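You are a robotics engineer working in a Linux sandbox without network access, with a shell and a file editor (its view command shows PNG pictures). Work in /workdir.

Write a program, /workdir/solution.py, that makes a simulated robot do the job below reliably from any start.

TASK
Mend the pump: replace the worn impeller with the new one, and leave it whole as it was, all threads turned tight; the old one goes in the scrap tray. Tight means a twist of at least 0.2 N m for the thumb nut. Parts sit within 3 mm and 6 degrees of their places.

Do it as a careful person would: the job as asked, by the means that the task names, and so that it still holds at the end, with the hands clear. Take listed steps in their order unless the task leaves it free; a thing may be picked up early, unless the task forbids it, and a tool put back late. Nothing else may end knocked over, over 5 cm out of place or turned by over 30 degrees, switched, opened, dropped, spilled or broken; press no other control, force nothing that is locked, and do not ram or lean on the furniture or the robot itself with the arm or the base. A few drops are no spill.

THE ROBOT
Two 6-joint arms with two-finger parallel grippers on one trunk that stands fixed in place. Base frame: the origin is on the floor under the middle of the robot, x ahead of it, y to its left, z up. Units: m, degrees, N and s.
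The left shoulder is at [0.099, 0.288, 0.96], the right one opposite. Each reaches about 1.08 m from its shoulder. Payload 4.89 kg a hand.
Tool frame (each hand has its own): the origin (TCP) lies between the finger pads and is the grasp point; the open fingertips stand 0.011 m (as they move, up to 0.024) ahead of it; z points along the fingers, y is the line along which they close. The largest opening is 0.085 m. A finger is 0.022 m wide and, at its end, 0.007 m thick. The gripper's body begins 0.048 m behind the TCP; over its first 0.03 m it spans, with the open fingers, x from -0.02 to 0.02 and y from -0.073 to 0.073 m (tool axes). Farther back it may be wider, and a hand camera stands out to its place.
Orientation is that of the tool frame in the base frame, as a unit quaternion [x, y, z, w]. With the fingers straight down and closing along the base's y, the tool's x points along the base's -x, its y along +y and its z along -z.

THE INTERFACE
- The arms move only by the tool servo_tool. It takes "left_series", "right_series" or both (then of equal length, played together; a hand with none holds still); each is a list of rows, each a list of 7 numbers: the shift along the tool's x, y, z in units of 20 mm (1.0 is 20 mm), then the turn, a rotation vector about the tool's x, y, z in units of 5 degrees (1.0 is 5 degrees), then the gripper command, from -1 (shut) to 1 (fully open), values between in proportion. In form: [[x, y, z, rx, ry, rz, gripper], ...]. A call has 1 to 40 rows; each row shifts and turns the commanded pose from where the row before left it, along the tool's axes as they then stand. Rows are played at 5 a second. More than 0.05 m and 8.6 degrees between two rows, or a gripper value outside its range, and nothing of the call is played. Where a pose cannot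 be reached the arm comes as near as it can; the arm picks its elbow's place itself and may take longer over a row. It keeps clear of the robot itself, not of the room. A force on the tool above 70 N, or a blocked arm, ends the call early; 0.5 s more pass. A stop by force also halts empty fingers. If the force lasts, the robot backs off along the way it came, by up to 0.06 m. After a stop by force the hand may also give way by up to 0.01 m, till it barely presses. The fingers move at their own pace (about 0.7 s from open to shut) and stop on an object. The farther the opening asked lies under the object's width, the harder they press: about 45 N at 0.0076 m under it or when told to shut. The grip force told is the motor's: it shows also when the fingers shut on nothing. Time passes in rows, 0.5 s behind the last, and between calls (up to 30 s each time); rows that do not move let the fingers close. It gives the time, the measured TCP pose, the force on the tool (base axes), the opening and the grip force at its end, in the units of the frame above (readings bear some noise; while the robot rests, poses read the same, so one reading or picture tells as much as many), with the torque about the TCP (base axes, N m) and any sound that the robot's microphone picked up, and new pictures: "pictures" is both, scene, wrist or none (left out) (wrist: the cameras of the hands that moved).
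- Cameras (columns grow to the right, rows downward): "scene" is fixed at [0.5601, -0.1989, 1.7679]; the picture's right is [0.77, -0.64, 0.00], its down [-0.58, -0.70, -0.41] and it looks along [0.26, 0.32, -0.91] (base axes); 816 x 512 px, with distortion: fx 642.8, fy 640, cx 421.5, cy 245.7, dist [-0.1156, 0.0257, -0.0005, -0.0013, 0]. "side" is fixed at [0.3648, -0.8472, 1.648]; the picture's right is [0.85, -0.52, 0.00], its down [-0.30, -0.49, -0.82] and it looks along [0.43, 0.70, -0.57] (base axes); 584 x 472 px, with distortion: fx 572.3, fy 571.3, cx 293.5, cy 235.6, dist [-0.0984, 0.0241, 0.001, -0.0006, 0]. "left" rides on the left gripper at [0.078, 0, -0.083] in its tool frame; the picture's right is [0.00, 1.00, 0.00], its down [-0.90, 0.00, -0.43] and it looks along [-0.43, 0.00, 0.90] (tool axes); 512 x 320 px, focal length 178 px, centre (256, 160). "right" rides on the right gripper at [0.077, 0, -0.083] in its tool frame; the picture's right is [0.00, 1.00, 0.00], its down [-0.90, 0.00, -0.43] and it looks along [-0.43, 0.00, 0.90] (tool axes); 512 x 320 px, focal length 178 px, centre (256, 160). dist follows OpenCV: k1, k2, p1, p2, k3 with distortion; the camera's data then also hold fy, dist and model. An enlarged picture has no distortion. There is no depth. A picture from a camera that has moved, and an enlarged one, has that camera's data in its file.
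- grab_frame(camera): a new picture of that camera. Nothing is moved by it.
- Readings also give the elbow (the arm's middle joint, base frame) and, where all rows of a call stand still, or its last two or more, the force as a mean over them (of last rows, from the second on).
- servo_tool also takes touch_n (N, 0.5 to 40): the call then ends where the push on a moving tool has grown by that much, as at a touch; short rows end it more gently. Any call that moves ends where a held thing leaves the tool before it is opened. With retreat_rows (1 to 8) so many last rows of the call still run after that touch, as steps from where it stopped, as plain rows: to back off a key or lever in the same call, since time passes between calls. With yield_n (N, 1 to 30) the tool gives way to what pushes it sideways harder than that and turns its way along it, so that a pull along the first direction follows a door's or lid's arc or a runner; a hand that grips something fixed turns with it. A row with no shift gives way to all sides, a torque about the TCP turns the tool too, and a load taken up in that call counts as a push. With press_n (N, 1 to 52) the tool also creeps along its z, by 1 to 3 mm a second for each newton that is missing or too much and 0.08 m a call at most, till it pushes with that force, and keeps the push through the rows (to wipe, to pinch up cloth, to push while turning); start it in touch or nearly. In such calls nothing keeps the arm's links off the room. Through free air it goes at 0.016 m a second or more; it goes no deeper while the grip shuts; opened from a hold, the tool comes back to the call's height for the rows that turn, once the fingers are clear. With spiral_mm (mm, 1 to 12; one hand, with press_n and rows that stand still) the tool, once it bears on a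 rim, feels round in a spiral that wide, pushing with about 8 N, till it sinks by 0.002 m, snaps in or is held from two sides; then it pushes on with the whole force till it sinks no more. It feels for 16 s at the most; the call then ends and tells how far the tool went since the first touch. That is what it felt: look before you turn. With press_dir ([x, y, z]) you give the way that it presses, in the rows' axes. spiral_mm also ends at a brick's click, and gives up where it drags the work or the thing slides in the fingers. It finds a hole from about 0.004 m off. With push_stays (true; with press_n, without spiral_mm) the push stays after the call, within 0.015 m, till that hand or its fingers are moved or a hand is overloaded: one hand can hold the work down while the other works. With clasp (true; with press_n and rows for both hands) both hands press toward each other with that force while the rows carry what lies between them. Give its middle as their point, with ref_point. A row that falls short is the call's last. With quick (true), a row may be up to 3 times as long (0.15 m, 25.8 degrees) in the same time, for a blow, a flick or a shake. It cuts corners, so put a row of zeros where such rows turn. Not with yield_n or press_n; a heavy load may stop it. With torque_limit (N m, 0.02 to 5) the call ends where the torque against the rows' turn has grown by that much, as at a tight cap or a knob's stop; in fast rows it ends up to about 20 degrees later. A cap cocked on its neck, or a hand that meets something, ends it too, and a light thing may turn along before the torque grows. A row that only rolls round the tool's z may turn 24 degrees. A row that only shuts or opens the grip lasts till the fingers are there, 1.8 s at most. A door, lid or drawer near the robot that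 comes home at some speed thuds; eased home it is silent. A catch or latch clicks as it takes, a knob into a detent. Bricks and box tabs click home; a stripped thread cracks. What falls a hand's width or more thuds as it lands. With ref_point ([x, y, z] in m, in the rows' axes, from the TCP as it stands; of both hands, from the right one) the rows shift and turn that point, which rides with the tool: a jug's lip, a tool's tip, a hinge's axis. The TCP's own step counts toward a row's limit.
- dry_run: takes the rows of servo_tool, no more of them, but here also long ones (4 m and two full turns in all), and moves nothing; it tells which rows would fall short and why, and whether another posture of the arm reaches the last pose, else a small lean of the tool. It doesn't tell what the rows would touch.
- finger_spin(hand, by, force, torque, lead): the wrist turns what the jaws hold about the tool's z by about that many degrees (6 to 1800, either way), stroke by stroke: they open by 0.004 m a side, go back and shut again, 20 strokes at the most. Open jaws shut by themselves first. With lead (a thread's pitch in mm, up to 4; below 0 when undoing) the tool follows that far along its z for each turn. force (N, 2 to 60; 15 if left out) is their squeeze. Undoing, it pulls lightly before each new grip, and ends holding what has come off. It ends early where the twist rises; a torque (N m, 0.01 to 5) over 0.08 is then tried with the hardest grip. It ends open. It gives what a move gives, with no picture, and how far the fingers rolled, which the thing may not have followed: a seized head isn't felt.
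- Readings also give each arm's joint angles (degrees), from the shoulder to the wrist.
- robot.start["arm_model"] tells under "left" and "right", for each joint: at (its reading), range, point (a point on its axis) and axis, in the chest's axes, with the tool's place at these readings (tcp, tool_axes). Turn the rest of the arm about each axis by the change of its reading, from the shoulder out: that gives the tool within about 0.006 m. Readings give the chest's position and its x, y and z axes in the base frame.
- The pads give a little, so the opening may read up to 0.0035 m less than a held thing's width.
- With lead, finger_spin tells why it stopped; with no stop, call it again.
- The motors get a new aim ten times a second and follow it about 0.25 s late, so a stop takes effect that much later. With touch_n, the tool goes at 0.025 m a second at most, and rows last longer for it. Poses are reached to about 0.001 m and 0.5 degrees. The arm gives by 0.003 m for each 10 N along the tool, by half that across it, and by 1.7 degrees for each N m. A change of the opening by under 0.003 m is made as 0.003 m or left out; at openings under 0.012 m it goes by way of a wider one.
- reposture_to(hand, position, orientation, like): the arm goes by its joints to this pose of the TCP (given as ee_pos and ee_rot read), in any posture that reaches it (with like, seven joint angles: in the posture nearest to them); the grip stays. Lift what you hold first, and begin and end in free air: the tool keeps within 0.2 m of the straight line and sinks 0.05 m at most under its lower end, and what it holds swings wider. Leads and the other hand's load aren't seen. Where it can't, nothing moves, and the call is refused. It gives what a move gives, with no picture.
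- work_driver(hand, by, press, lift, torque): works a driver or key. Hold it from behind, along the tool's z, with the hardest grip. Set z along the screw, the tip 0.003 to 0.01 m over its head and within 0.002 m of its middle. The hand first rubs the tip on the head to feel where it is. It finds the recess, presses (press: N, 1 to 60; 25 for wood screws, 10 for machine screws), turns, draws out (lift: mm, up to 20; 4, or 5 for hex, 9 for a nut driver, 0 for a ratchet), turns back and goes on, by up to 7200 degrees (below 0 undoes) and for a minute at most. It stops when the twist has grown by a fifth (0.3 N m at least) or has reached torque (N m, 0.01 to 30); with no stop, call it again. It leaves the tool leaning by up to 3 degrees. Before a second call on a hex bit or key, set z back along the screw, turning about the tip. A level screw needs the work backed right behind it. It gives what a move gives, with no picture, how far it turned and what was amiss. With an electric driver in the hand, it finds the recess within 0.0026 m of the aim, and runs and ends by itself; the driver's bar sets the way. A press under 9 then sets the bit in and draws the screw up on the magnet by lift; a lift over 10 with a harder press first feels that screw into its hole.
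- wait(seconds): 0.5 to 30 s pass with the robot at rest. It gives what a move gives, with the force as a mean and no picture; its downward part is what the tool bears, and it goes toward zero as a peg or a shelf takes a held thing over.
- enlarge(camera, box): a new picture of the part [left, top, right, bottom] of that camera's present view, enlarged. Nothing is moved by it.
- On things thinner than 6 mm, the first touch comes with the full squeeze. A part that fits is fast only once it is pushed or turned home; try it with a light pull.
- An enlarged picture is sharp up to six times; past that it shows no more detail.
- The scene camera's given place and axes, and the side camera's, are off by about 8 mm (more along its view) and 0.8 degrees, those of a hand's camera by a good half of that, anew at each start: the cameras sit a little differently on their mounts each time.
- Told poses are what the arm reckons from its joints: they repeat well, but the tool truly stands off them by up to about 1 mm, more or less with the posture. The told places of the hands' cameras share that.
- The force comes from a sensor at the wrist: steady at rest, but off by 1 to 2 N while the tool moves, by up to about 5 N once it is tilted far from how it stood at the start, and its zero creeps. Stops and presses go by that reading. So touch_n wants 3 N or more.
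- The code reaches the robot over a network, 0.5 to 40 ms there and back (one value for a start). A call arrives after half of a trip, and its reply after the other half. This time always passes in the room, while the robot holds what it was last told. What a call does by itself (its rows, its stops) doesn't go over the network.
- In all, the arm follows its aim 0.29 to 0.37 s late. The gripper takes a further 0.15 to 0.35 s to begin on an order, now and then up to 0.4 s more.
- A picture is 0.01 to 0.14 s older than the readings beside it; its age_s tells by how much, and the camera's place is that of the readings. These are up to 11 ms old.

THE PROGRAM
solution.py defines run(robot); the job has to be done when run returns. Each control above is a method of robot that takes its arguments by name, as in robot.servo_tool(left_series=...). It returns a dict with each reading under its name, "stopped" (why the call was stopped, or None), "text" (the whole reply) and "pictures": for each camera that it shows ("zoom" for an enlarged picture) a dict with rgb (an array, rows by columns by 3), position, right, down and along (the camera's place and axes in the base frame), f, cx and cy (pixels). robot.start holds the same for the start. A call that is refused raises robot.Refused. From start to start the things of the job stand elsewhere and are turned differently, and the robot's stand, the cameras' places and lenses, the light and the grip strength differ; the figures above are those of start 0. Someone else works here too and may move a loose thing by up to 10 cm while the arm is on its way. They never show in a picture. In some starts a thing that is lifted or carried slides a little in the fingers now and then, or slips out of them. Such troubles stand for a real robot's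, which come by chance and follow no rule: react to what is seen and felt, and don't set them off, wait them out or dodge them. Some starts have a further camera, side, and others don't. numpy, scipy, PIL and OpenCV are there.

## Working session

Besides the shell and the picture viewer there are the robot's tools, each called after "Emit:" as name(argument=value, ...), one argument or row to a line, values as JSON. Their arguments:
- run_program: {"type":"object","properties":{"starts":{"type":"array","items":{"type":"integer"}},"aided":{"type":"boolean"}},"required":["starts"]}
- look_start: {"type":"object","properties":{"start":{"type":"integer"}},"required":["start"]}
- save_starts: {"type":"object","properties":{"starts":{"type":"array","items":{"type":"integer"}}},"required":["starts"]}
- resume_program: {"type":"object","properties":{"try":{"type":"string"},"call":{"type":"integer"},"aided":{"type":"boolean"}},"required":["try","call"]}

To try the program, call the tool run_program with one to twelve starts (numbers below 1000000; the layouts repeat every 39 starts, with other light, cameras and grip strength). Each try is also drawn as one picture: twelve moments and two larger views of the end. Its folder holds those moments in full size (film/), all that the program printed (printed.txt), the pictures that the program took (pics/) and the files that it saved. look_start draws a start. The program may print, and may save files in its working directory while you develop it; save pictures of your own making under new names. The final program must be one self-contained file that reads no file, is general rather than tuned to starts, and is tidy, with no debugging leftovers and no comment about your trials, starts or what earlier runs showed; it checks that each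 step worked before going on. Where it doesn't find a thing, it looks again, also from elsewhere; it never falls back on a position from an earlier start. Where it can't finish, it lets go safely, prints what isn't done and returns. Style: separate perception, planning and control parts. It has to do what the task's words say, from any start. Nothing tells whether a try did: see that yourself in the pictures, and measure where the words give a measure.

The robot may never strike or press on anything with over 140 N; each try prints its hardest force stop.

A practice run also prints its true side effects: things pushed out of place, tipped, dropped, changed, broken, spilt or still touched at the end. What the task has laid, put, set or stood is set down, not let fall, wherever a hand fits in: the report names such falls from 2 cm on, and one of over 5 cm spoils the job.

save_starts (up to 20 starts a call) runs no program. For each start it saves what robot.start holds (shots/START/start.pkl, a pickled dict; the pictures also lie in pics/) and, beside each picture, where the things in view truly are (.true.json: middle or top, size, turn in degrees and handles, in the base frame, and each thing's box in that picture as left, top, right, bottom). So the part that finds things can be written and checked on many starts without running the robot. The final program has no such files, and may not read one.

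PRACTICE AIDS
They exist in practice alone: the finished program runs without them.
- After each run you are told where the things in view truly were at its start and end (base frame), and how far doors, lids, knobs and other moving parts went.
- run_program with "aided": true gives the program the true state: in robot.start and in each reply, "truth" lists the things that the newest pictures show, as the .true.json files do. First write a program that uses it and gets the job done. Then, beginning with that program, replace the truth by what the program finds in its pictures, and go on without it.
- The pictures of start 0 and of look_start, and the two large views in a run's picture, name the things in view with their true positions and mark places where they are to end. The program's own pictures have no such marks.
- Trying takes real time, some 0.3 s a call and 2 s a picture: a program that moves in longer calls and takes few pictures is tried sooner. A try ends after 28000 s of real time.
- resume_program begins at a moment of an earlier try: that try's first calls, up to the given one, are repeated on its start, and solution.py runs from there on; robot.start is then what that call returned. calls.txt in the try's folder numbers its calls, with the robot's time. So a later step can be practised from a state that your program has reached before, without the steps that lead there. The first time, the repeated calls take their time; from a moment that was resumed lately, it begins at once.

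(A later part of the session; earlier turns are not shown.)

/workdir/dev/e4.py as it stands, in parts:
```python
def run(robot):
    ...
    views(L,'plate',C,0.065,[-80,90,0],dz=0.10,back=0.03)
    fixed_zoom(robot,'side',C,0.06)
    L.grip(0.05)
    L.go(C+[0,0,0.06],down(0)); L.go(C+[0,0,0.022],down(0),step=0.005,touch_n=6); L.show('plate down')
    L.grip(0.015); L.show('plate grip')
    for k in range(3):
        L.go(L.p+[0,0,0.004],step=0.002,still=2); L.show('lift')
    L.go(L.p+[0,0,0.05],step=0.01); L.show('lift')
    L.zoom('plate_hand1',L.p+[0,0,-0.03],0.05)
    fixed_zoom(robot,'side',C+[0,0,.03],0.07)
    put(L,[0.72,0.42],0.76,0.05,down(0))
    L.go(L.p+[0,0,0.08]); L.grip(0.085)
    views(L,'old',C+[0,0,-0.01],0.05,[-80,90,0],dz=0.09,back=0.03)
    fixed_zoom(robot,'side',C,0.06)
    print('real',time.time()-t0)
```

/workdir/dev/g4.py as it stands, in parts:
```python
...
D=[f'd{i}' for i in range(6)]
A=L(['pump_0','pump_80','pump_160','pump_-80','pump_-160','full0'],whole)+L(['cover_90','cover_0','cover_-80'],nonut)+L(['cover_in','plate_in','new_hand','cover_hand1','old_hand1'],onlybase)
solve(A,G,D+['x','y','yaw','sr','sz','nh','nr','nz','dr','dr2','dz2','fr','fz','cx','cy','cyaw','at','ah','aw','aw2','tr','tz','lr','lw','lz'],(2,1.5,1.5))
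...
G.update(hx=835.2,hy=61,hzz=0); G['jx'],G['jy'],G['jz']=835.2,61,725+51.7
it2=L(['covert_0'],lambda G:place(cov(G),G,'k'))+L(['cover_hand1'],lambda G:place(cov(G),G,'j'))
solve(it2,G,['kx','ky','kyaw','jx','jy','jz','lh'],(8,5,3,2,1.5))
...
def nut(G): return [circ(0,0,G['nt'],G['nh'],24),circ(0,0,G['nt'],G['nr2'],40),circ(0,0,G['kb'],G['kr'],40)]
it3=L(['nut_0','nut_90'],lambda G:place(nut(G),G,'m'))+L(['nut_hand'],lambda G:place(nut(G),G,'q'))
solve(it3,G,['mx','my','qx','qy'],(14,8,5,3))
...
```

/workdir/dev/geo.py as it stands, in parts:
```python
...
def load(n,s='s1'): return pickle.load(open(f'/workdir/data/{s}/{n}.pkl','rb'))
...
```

View /workdir/dev/m.png

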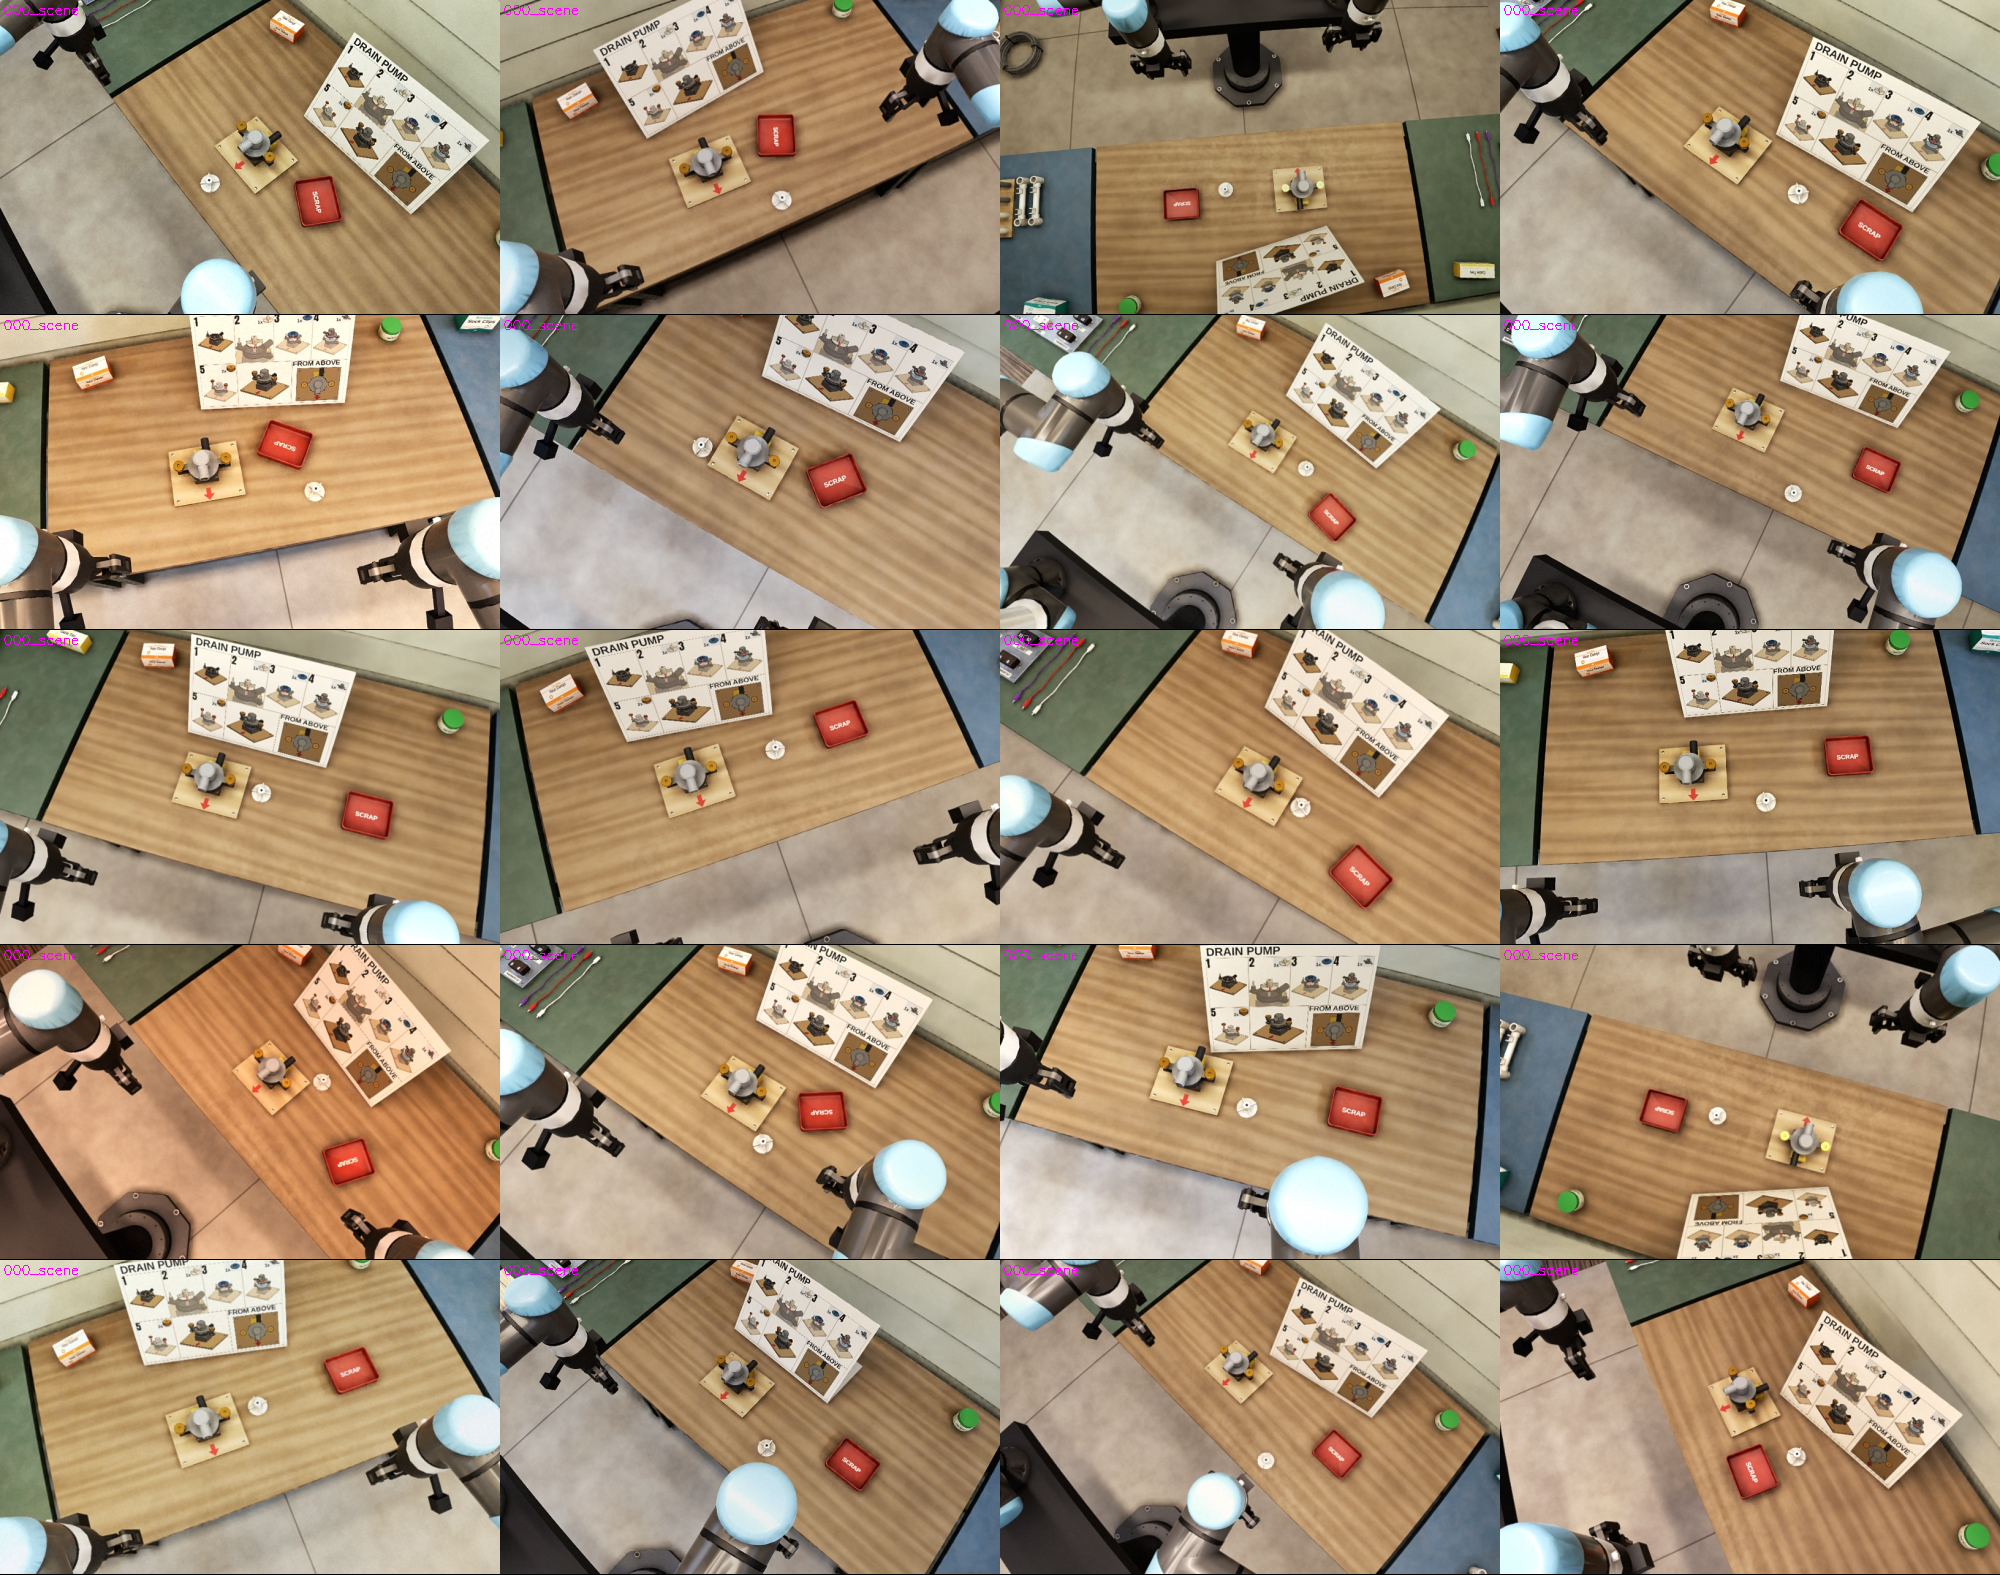

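```bash
cd /workdir; python3 - <<'E'
import pickle,cv2,numpy as np,glob,os
names=['full0','pump_0','pump_80','cover_0','cover_hand1','cover_in','covert_0','plate_0','plate_hand1','plate_in','platet_0','old_0','old_hand1','oldt_0','shaft_0','new_0','new_hand','new_in','nut_0','nut_hand']
T=[]
for n in names:
    d=pickle.load(open(f'data/s1/{n}.pkl','rb')); im=np.ascontiguousarray(d['pic']['rgb'][:,:,::-1]); im=cv2.resize(im,(500,312)); cv2.putText(im,n,(3,14),0,0.5,(255,0,255),1); T.append(im)
    print(n,d['p'].round(4),round(d['pic']['f']),d['pic']['rgb'].shape, d['gap'])
print({k:v for k,v in d['pic'].items() if k!='rgb'})
cv2.imwrite('dev/m.png',np.vstack([np.hstack(T[i:i+4]) for i in range(0,20,4)]))
E
```

```text
full0 [0.8336 0.0592 0.9199] 178 (320, 512, 3) 0.0851
pump_0 [0.8643 0.0518 0.9202] 502 (320, 512, 3) 0.0851
pump_80 [0.849  0.0869 0.9201] 502 (320, 512, 3) 0.0851
cover_0 [0.8642 0.0529 0.91  ] 477 (320, 512, 3) 0.0851
cover_hand1 [0.8348 0.06   0.8986] 385 (320, 512, 3) 0.0419
cover_in [0.8343 0.0604 0.9096] 507 (320, 512, 3) 0.0604
covert_0 [0.7397 0.2802 0.8598] 511 (320, 512, 3) 0.0601
plate_0 [0.8641 0.0534 0.9001] 457 (320, 512, 3) 0.0851
plate_hand1 [0.8351 0.0594 0.8833] 433 (320, 512, 3) 0.03
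plate_in [0.8361 0.06   0.883 ] 586 (320, 512, 3) 0.0502
platet_0 [0.7391 0.4239 0.83  ] 579 (320, 512, 3) 0.0505
old_0 [0.864  0.0529 0.8805] 568 (320, 512, 3) 0.0848
old_hand1 [0.8351 0.0599 0.8777] 525 (320, 512, 3) 0.0182
oldt_0 [0.7094 0.0957 0.8193] 683 (320, 512, 3) 0.0343
shaft_0 [0.8544 0.0553 0.8696] 610 (320, 512, 3) 0.0343
new_0 [ 0.6902 -0.0993  0.82  ] 684 (320, 512, 3) 0.0343
new_hand [0.8356 0.0606 0.878 ] 525 (320, 512, 3) 0.0182
new_in [0.8348 0.06   0.8799] 638 (320, 512, 3) 0.0323
nut_0 [0.8    0.3599 0.8053] 1092 (320, 512, 3) 0.0396
nut_hand [0.8349 0.12   0.903 ] 811 (320, 512, 3) 0.0264
{'position': array([0.7592, 0.1376, 0.985 ]), 'right': array([ 0.2143,  0.9768, -0.0032]), 'down': array([ 0.8812, -0.192 ,  0.4321]), 'along': array([ 0.4214, -0.0954, -0.9018]), 'f': 811.4, 'cx': 256.0, 'cy': -4.6, 'age_s': 0.028}
```

View /workdir/dev/m.png

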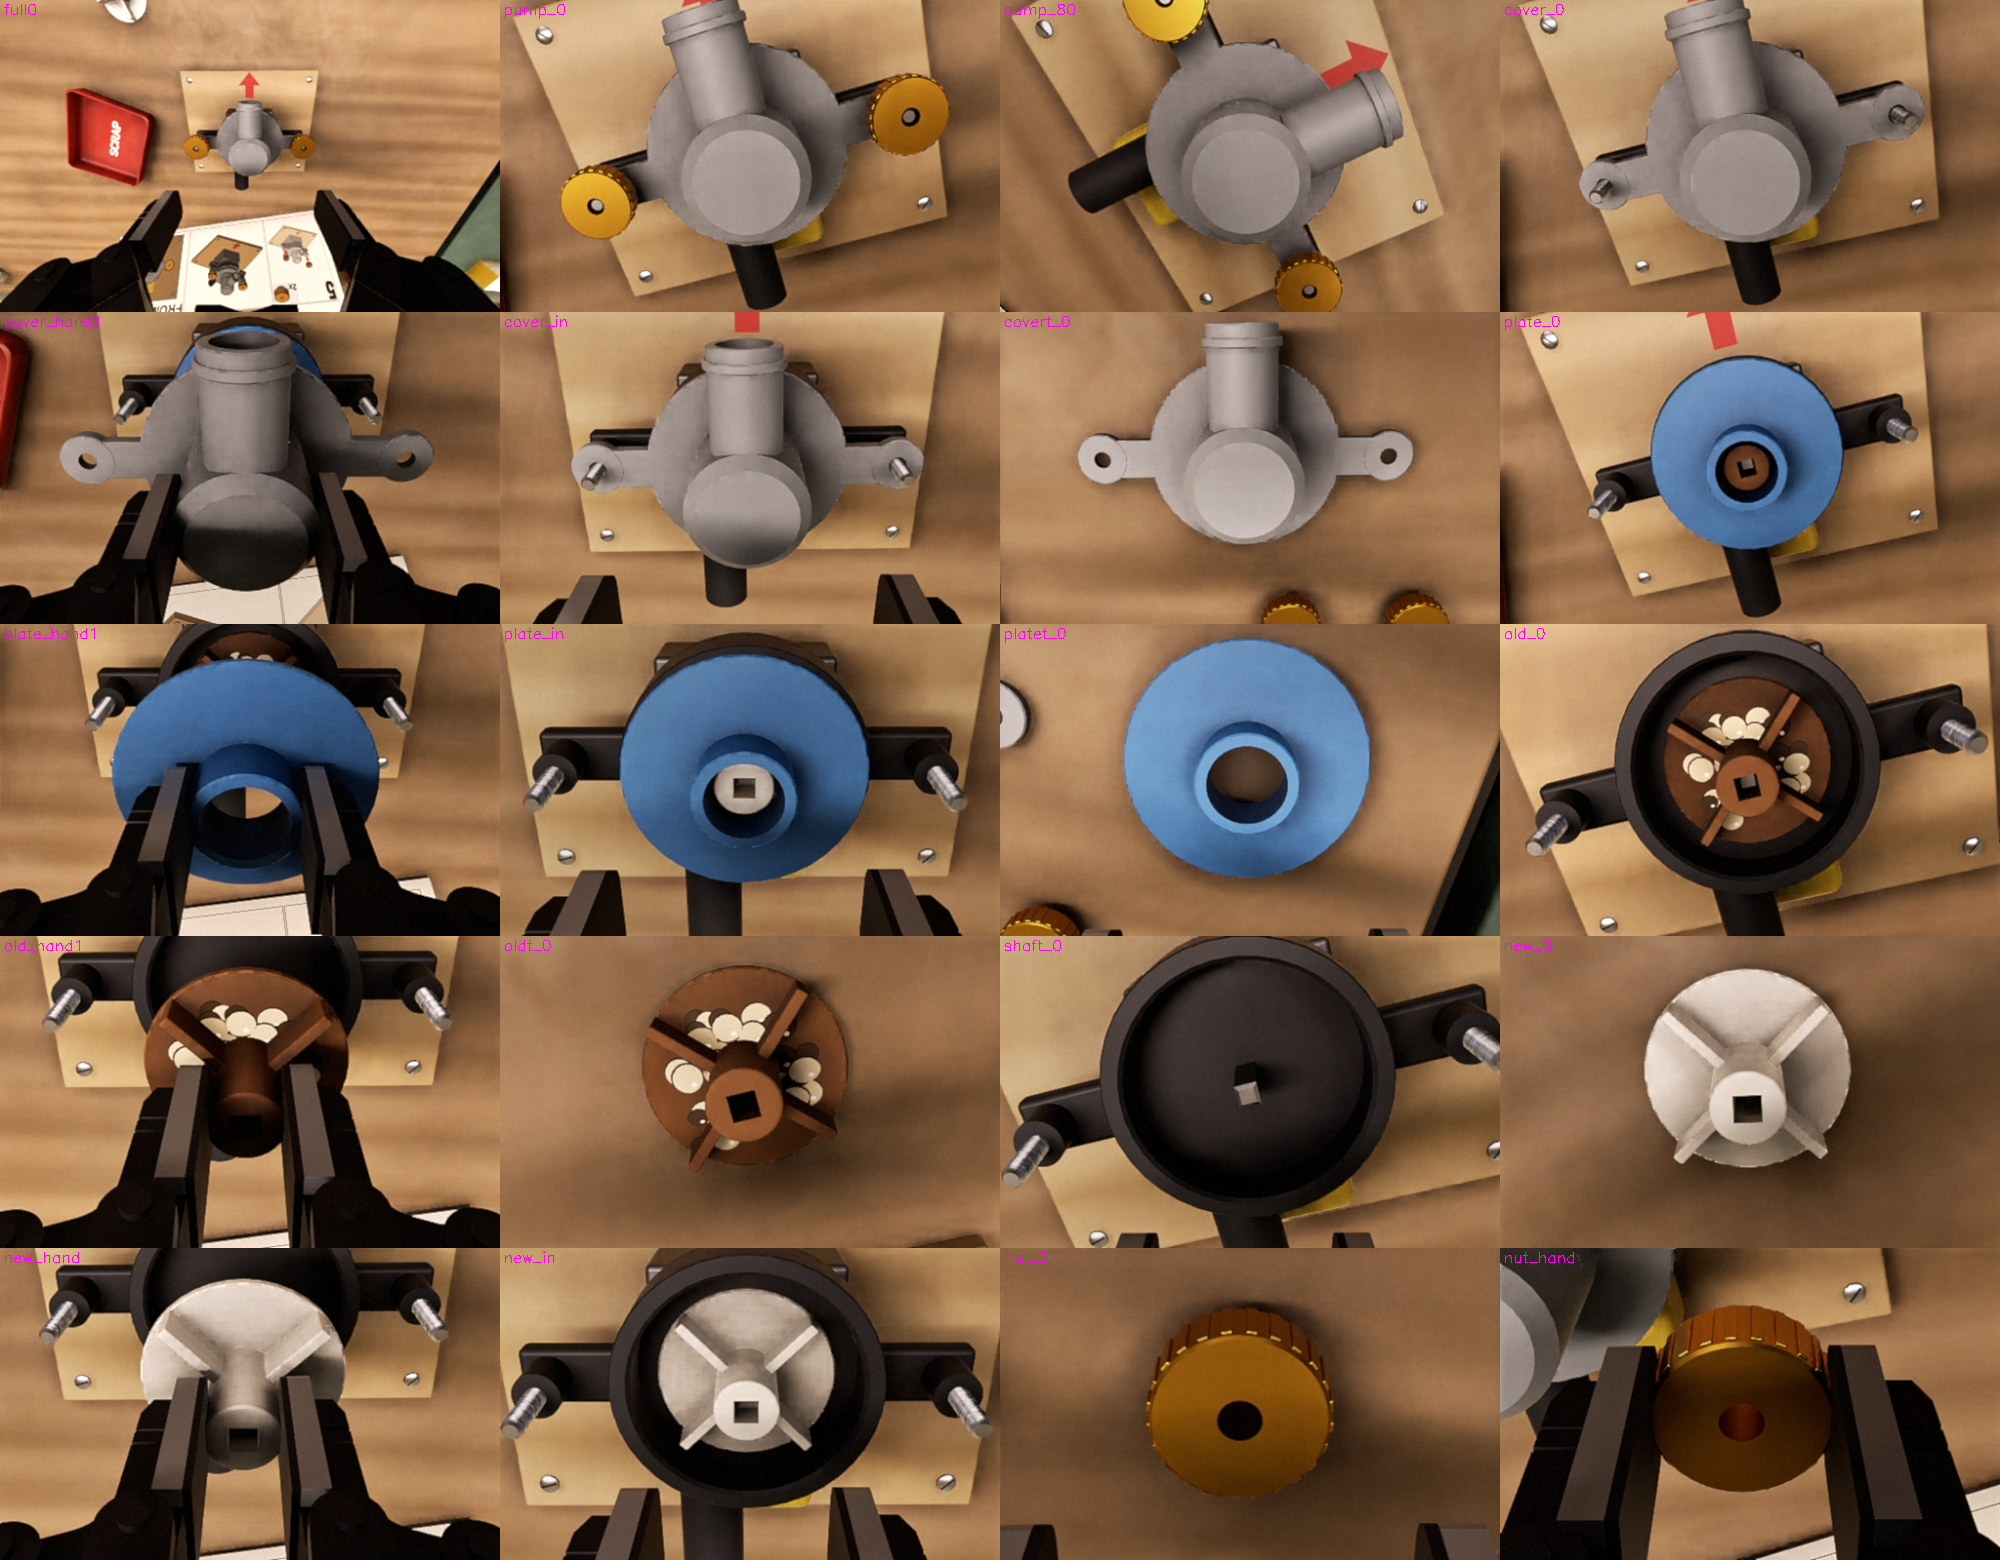

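```bash
cd /workdir; python3 - <<'E'
import pickle,numpy as np,json
np.set_printoptions(precision=4,suppress=True,linewidth=200)
from scipy.spatial.transform import Rotation as Rot
for s in range(20):
    d=pickle.load(open(f'shots/{s}/start.pkl','rb')); P=d['pictures']
    R=Rot.from_quat(d['left_ee_rot']).as_matrix()
    print(s,d['chest position'],[(k,P[k].get('model'),P[k]['rgb'].shape[:2],round(P[k]['f'],1)) for k in P],R.T@(P['left']['position']-np.array(d['left_ee_pos'])),R.T@P['left']['along'])
print(json.dumps(d['arm_model'],default=lambda o:np.array(o).tolist())[:2600])
print({k:v for k,v in P['scene'].items() if k!='rgb'})
print(pickle.load(open('dev/G4.pkl','rb')))
E
cat dev/g3.py | head -50
```

```text
0 [0.0001, -0.0, 0.96] [('scene', 'radial', (512, 816), 642.8), ('right', None, (320, 512), 177.5), ('left', None, (320, 512), 177.5), ('side', 'radial', (472, 584), 572.3)] [ 0.079   0.0002 -0.0811] [-0.4315 -0.0017  0.9022]
1 [-0.0, -0.0001, 0.9599] [('scene', 'radial', (512, 816), 618.9), ('right', None, (320, 512), 177.5), ('left', None, (320, 512), 177.5), ('side', 'radial', (472, 584), 492.2)] [ 0.0774  0.0007 -0.082 ] [-0.43   -0.0004  0.9029]
2 [0.0, 0.0, 0.9599] [('scene', 'radial', (512, 816), 484.7), ('right', None, (320, 512), 177.5), ('left', None, (320, 512), 177.5), ('side', 'radial', (472, 584), 470.4)] [ 0.0774  0.0009 -0.0813] [-0.4304  0.0001  0.9026]
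3 [-0.0, -0.0001, 0.9602] [('scene', 'radial', (512, 816), 642.8), ('right', None, (320, 512), 177.5), ('left', None, (320, 512), 177.5), ('side', 'radial', (472, 584), 412.9)] [ 0.0768  0.0009 -0.0819] [-0.4296 -0.0015  0.903 ]
4 [0.0001, -0.0001, 0.9601] [('scene', 'radial', (512, 816), 642.8), ('right', None, (320, 512), 177.5), ('left', None, (320, 512), 177.5), ('side', 'radial', (472, 584), 572.3)] [ 0.0776 -0.0007 -0.0815] [-0.4317  0.0004  0.9021]
5 [-0.0001, 0.0, 0.96] [('scene', 'radial', (512, 816), 642.8), ('right', None, (320, 512), 177.5), ('left', None, (320, 512), 177.5), ('side', 'radial', (472, 584), 524.6)] [ 0.0766  0.0008 -0.0818] [-0.4305  0.0004  0.9026]
6 [0.0001, -0.0, 0.9597] [('scene', 'radial', (512, 816), 478.4), ('right', None, (320, 512), 177.5), ('left', None, (320, 512), 177.5), ('side', 'radial', (472, 584), 455.8)] [ 0.0771  0.0014 -0.0814] [-0.4298 -0.0008  0.903 ]
7 [0.0001, 0.0, 0.9599] [('scene', 'radial', (512, 816), 555.4), ('right', None, (320, 512), 177.5), ('left', None, (320, 512), 177.5), ('side', 'radial', (472, 584), 572.3)] [ 0.0776  0.0009 -0.0812] [-0.4291  0.0022  0.9032]
8 [-0.0001, -0.0, 0.9601] [('scene', 'radial', (512, 816), 642.8), ('right', None, (320, 512), 177.5), ('left', None, (320, 512), 177.5), ('side', 'radial', (472, 584), 572.3)] [ 0.0768 -0.001  -0.0815] [-0.4297 -0.0004  0.9029]
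9 [-0.0001, -0.0001, 0.9598] [('scene', 'radial', (512, 816), 642.8), ('right', None, (320, 512), 177.5), ('left', None, (320, 512), 177.5), ('side', 'radial', (472, 584), 572.3)] [ 0.0758  0.0002 -0.0816] [-0.4286 -0.001   0.9035]
10 [0.0001, 0.0001, 0.9602] [('scene', 'radial', (512, 816), 642.8), ('right', None, (320, 512), 177.5), ('left', None, (320, 512), 177.5), ('side', 'radial', (472, 584), 520.7)] [ 0.0762  0.     -0.0817] [-0.4315 -0.0016  0.9022]
11 [-0.0001, -0.0, 0.96] [('scene', 'radial', (512, 816), 636.9), ('right', None, (320, 512), 177.5), ('left', None, (320, 512), 177.5), ('side', 'radial', (472, 584), 572.3)] [ 0.076  -0.0009 -0.0815] [-0.4304 -0.0011  0.9026]
12 [0.0002, -0.0001, 0.9601] [('scene', 'radial', (512, 816), 555.5), ('right', None, (320, 512), 177.5), ('left', None, (320, 512), 177.5), ('side', 'radial', (472, 584), 572.3)] [ 0.0761  0.0007 -0.0813] [-0.4293  0.0003  0.9031]
13 [-0.0, -0.0001, 0.96] [('scene', 'radial', (512, 816), 600.9), ('right', None, (320, 512), 177.5), ('left', None, (320, 512), 177.5), ('side', 'radial', (472, 584), 486.8)] [ 0.0777  0.0006 -0.0815] [-0.4297  0.0019  0.9029]
14 [-0.0002, -0.0, 0.9599] [('scene', 'radial', (512, 816), 642.8), ('right', None, (320, 512), 177.5), ('left', None, (320, 512), 177.5), ('side', 'radial', (472, 584), 572.3)] [ 0.0772 -0.0008 -0.0821] [-0.4302  0.0006  0.9028]
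15 [0.0001, 0.0, 0.9599] [('scene', 'radial', (512, 816), 547.3), ('right', None, (320, 512), 177.5), ('left', None, (320, 512), 177.5), ('side', 'radial', (472, 584), 572.3)] [ 0.0773 -0.0004 -0.0817] [-0.4308 -0.0003  0.9024]
16 [-0.0, 0.0002, 0.96] [('scene', 'radial', (512, 816), 642.8), ('right', None, (320, 512), 177.5), ('left', None, (320, 512), 177.5), ('side', 'radial', (472, 584), 536.0)] [ 0.0764  0.0008 -0.0822] [-0.4291 -0.0004  0.9033]
17 [0.0, 0.0001, 0.9599] [('scene', 'radial', (512, 816), 558.4), ('right', None, (320, 512), 177.5), ('left', None, (320, 512), 177.5), ('side', 'radial', (472, 584), 572.3)] [ 0.0777  0.0005 -0.0818] [-0.4312 -0.001   0.9022]
18 [-0.0, -0.0001, 0.9601] [('scene', 'radial', (512, 816), 506.1), ('right', None, (320, 512), 177.5), ('left', None, (320, 512), 177.5), ('side', 'radial', (472, 584), 472.0)] [ 0.0767  0.001  -0.081 ] [-0.4313  0.0008  0.9022]
19 [-0.0002, 0.0001, 0.96] [('scene', 'radial', (512, 816), 591.9), ('right', None, (320, 512), 177.5), ('left', None, (320, 512), 177.5), ('side', 'radial', (472, 584), 479.7)] [ 0.0774 -0.0009 -0.0817] [-0.4296  0.0002  0.903 ]
{"left": {"at": [-5.74, 0.51, 0.0, 98.76, 99.27, 90.0, -5.72], "range": [[-170.0, 170.0], [-95.0, 112.0], [0.0, 0.0], [2.0, 164.0], [-66.0, 273.0], [-170.0, 170.0], [-175.0, 175.0]], "point": [[0.06, 0.42, 0.0], [0.0738, 0.2827, 0.0], [0.0738, 0.2827, 0.0], [0.0645, 0.4134, 0.425], [0.4494, 0.4521, 0.3618], [0.4621, 0.3257, 0.3618], [0.5616, 0.3357, 0.2618]], "axis": [[0.0, 0.0, -1.0], [-0.1, 0.995, 0.0], [0.0, 0.0, 0.0], [-0.1, 0.995, 0.0], [0.1, -0.995, 0.0], [0.995, 0.1, -0.0001], [0.0001, 0.0001, 1.0]], "slides": [false, false, false, false, false, false, false], "tcp": [0.5616, 0.3357, 0.1198], "tool_axes": [[-1.0, -0.0004, 0.0001], [-0.0004, 1.0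, -0.0001], [-0.0001, -0.0001, -1.0]]}, "right": {"at": [17.37, 7.89, 0.0, 83.41, 91.35, 90.0, 17.34], "range": [[-170.0, 170.0], [-95.0, 112.0], [0.0, 0.0], [2.0, 164.0], [-66.0, 273.0], [-170.0, 170.0], [-175.0, 175.0]], "point": [[0.06, -0.42, 0.0], [0.0188, -0.2883, 0.0], [0.0188, -0.2883, 0.0], [0.1136, -0.3959, 0.421], [0.4876, -0.2789, 0.4121], [0.4497, -0.1577, 0.4121], [0.5452, -0.1278, 0.3122]], "axis": [[0.0, 0.0, 1.0], [-0.2986, 0.9544, 0.0], [0.0, 0.0, 0.0], [-0.2986, 0.9544, 0.0], [0.2986, -0.9544, 0.0], [-0.9544, -0.2986, -0.0009], [0.0009, 0.0003, -1.0]], "slides": [false, false, false, false, false, false, false], "tcp": [0.5453, -0.1277, 0.1701], "tool_axes": [[-1.0, -0.0005, -0.0009], [-0.0005, 1.0, 0.0003], [0.0009, 0.0003, -1.0]]}}
{'position': array([ 0.7274, -0.2137,  1.7217]), 'right': array([ 0.9022, -0.4313,  0.    ]), 'down': array([-0.3893, -0.8144, -0.4303]), 'along': array([ 0.1856,  0.3882, -0.9027]), 'f': 591.9, 'cx': 421.5, 'cy': 245.7, 'fy': 589.2, 'dist': array([-0.1156,  0.0257, -0.0005, -0.0013,  0.    ]), 'model': 'radial', 'age_s': 0.078}
{'d0': np.float64(1.2231324125719325), 'd1': np.float64(1.063889569305091), 'd2': np.float64(6.307598987112986), 'd3': np.float64(-0.21136398688779248), 'd4': np.float64(-0.012794831379387278), 'd5': np.float64(-0.28413553376898193), 'x': np.float64(835.4475051044291), 'y': np.float64(61.23172156953899), 'z': 725, 'yaw': np.float64(-0.08467703296943122), 'bx': 80, 'by': 95, 'bz': 8, 'sx': 68, 'sy': 83, 'sr': np.float64(3.9400753509002686), 'sz': np.float64(10.683225539410309), 'ny': 60, 'nz': np.float64(93.4176768368985), 'nh': np.float64(3.2046816564658402), 'nr': np.float64(13.09514270870573), 'dz': np.float64(120.81426936800594), 'dr': np.float64(17.04768533119815), 'dr2': np.float64(21.036216642868588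), 'dz2': np.float64(116.93069700040982), 'fr': np.float64(40.05866367672538), 'fz': np.float64(75.42517982842908), 'cx': np.float64(-0.2577583812879447), 'cy': np.float64(-0.11705259198069923), 'cz': 0, 'cyaw': np.float64(0.24046908782485596), 'at': np.float64(-78.52233949516757), 'ah': np.float64(-61.53588154410289), 'aw': np.float64(14.981484744148892), 'aw2': np.float64(5.887874703260802), 'pr': np.float64(39.03208072829841), 'pz': np.float64(69.93185724140828), 'pn': np.float64(15.211073461626984), 'pi': np.float64(11.838883552170344), 'pnz': np.float64(86.17831932151664), 'px': np.float64(-0.09018648408299498), 'py': np.float64(-0.1394214351293798), 'pzz': 0, 'hr': np.float64(40.05729393897723), 'hi': np.float64(33.904717063899916), 'hz': np.float64(66.89756700487601), 'tr': np.float64(2.820086465190963), 'tz': np.float64(90.4162669077806), 'ir': np.float64(27.004053318319723), 'iz': np.float64(2.6912376378138934), 'hub': np.float64(8.837033936291354), 'hubz': np.float64(28.03413990071209), 'sq': np.float64(3.2896138819036302), 'vz': np.float64(14.087425675661935), 'vt': np.float64(1.4076305437684935), 'vr': np.float64(26.960933236081267), 'ox': np.float64(-0.09670328031713678), 'oy': np.float64(-0.07533180879275583), 'oz': np.float64(51.66052301848649), 'oyaw': np.float64(0.016277521370184015), 'wx': np.float64(-0.22860838498601993), 'wy': np.float64(-0.3385184708993451), 'wz': np.float64(51.76845620549543), 'wyaw': np.float64(-0.5500156892672993), 'sh': np.float64(2.052026567706519), 'shz': np.float64(71.95850371431987), 'bar': 8, 'barz': 55, 'barl': 72, 'lr': np.float64(10.356399873891078), 'lh': np.float64(3.3916801389717284), 'lz': np.float64(75.93852073921637), 'lw': np.float64(8.121285926138228), 'ax': np.float64(673.9084478163327), 'ay': np.float64(-88.94656108870116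), 'az': 725, 'ayaw': np.float64(-26.496527286812643), 'sz0': np.float64(105.1882128744098), 'spr': np.float64(11.764585633459731), 'spe': np.float64(-52.03566428683675), 'rr': np.float64(13.652489272115599), 'r0': np.float64(-44.7987190416647), 'r1': np.float64(-47.54903643638983), 'kx': np.float64(720.2519916372399), 'ky': np.float64(280.2676886245089), 'kz': np.float64(654.3820721775442), 'kyaw': np.float64(0.1447079527400004), 'hx': 835.2, 'hy': 61, 'hzz': 0, 'jx': np.float64(835.077849996942), 'jy': np.float64(60.74209735332141), 'jz': np.float64(777.2210990365494), 'mx': np.float64(799.1219859252267), 'my': np.float64(360.49146884574793), 'mz': 725, 'kb': np.float64(6.713498596902388), 'kr': np.float64(13.439091842027432), 'nt': np.float64(17.5997532236078), 'nr2': np.float64(13.009967519731406), 'lx': 835.2, 'ly': 121, 'lzz': 0, 'qx': np.float64(833.8540160796283), 'qy': np.float64(120.83525542303609), 'qz': np.float64(869.516236884272)}
from g2 import *
G=pickle.load(open('G2.pkl','rb'))
G.update(fr=40.3,fz=76,ny=60,yaw=0,d5=0,d4=0,d0=1.2,
 pr=38,pz=71,pn=15,pi=12,pnz=87,px=0,py=0,pzz=0, hr=39.5,hi=34,hz=68, tr=2.2,tz=89.5,
 ir=26,iz=2,hub=9,hubz=28,sq=3.5,vz=14,vt=1.2,vr=25.5, ox=0,oy=0,oz=52,oyaw=0, wx=0,wy=0,wz=52,wyaw=0, sh=2.3,shz=74, bar=8,barz=55,barl=72, lr=9.5,lh=3.5,lz=76,lw=7.5)
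def plate(G): return [circ(0,0,G['pz'],G['pr'],80),circ(0,0,G['pnz'],G['pn']),circ(0,0,G['pnz'],G['pi'])]
def plate_in(G): return place(plate(G),dict(x=G['px'],y=G['py'],z=0))
def studs(G): return [circ(0,s*G['ny'],G['tz'],G['tr'],12) for s in(-1,1)]
def square(h,z,n=6):
    c=[(h,h,z),(-h,h,z),(-h,-h,z),(h,-h,z)]; return [seg(c[i],c[(i+1)%4],n) for i in range(4)]
def imp(G,disc=True,vanes=True):
    L=[circ(0,0,G['hubz'],G['hub'],40)]+square(G['sq'],G['hubz'])
    if disc: L+=[circ(0,0,G['iz'],G['ir'],80)]
    if vanes:
        for a in (45,135,225,315):
            L+=place([seg((13,s*G['vt'],G['vz']),(G['vr'],s*G['vt'],G['vz']),6) for s in(-1,1)]+[seg((G['vr'],-G['vt'],G['vz']),(G['vr'],G['vt'],G['vz']),2)],dict(x=0,y=0,z=0,yaw=a))
    return L
def housing(G): return [circ(0,0,G['hz'],G['hr'],80),circ(0,0,G['hz'],G['hi'],80)]
def lugs(G): return place([circ(0,s*G['ny'],G['lz'],G['lr'],30,s*90-120,s*90+120) for s in(-1,1)]+[seg((a*G['lw'],s*41,G['lz']),(a*G['lw'],s*52,G['lz']),6) for a in(-1,1) for s in(-1,1)],G,'c')
nonut=lambda G:place(base(G)+cover(G)+studs(G)+lugs(G),G)
withplate=lambda G:place(base(G)+plate_in(G)+studs(G)+place(imp(G,False,False),G,'o'),G)
withold=lambda G:place(base(G)+housing(G)+studs(G)+place(imp(G),G,'o'),G)
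withnew=lambda G:place(base(G)+housing(G)+studs(G)+place(imp(G),G,'w'),G)
empty=lambda G:place(base(G)+housing(G)+studs(G)+square(G['sh'],G['shz'],4),G)
onlybase=lambda G:place(base(G)+studs(G),G)
G.update(ax=673.5,ay=-89,az=725,ayaw=-26)
newt=lambda G:place(imp(G),G,'a')
if __name__=='__main__':
    L=lambda ns,b:[(load(n)['pic'],b) for n in ns]
    A=L(['pump_0','pump_80','pump_160','pump_-80','pump_-160','full0'],whole)+L(['cover_90','cover_0','cover_-80'],nonut)+L(['cover_in','plate_in','new_hand','cover_hand1','old_hand1'],onlybase)
    D=[f'd{i}' for i in range(6)]
    f1=D+['x','y','yaw','bx','by','bz','sx','sy','sr','sz','nh','nr','dz','dr','dr2','dz2','fr','fz','cx','cy','cyaw','at','ah','aw','aw2','tr','tz','lr','lw','lz']
    solve(A,G,f1,(4,3,2,1.5,1.5))
    B=L(['plate_0','plate_90','plate_-80'],withplate)+L(['old_0','old_90','old_-80'],withold)+L(['shaft_0','shaft_90','shaft_-80'],empty)+L(['new_in'],withnew)+L(['new_0','new_90','new_-80'],newt)
    solve(B,G,['px','py','ox','oy','wx','wy','ax','ay','ayaw','oyaw','wyaw'],(8,6,4))
    f2=['pr','pz','pn','pi','pnz','px','py','hr','hi','hz','ir','iz','hub','hubz','sq','vz','vt','vr','ox','oy','oz','oyaw','wx','wy','wz','wyaw','sh','shz','ax','ay','ayaw']
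    solve(B,G,f2,(6,4,3,2,1.5))
    solve(A+B,G,f1+f2,(2,1.5))
    draw([A[6],B[0],B[3],B[6],B[9],B[10]],G); pickle.dump(G,open('G3.pkl','wb'))
```

```bash
cd /workdir; python3 - <<'E'
import pickle,numpy as np,cv2,json,glob
T=[]
d=pickle.load(open('data/s1/full0.pkl','rb')); T.append(cv2.resize(d['pic']['rgb'][70:210,45:185,::-1],(560,560),interpolation=cv2.INTER_CUBIC))
for s in (2,4,11,12,15):
    p=pickle.load(open(f'shots/{s}/start.pkl','rb'))['pictures']['scene']
    t=[t for t in json.load(open(f'shots/{s}/pics/000_scene.true.json')) if t['name']=='scrap tray'][0]; print(t)
    q=np.array([p['right'],p['down'],p['along']])@(np.array(t.get('top',t.get('centre')))-p['position']); u,v=int(p['cx']+p['f']*q[0]/q[2]),int(p['cy']+p['f']*q[1]/q[2])
    T.append(cv2.resize(p['rgb'][v-70:v+70,u-70:u+70,::-1],(560,560),interpolation=cv2.INTER_CUBIC))
cv2.imwrite('dev/m.png',np.vstack([np.hstack(T[:3]),np.hstack(T[3:])]))
E
```

```text
Traceback (most recent call last):
  File "<stdin>", line 6, in <module>
TypeError: string indices must be integers, not 'str'
```

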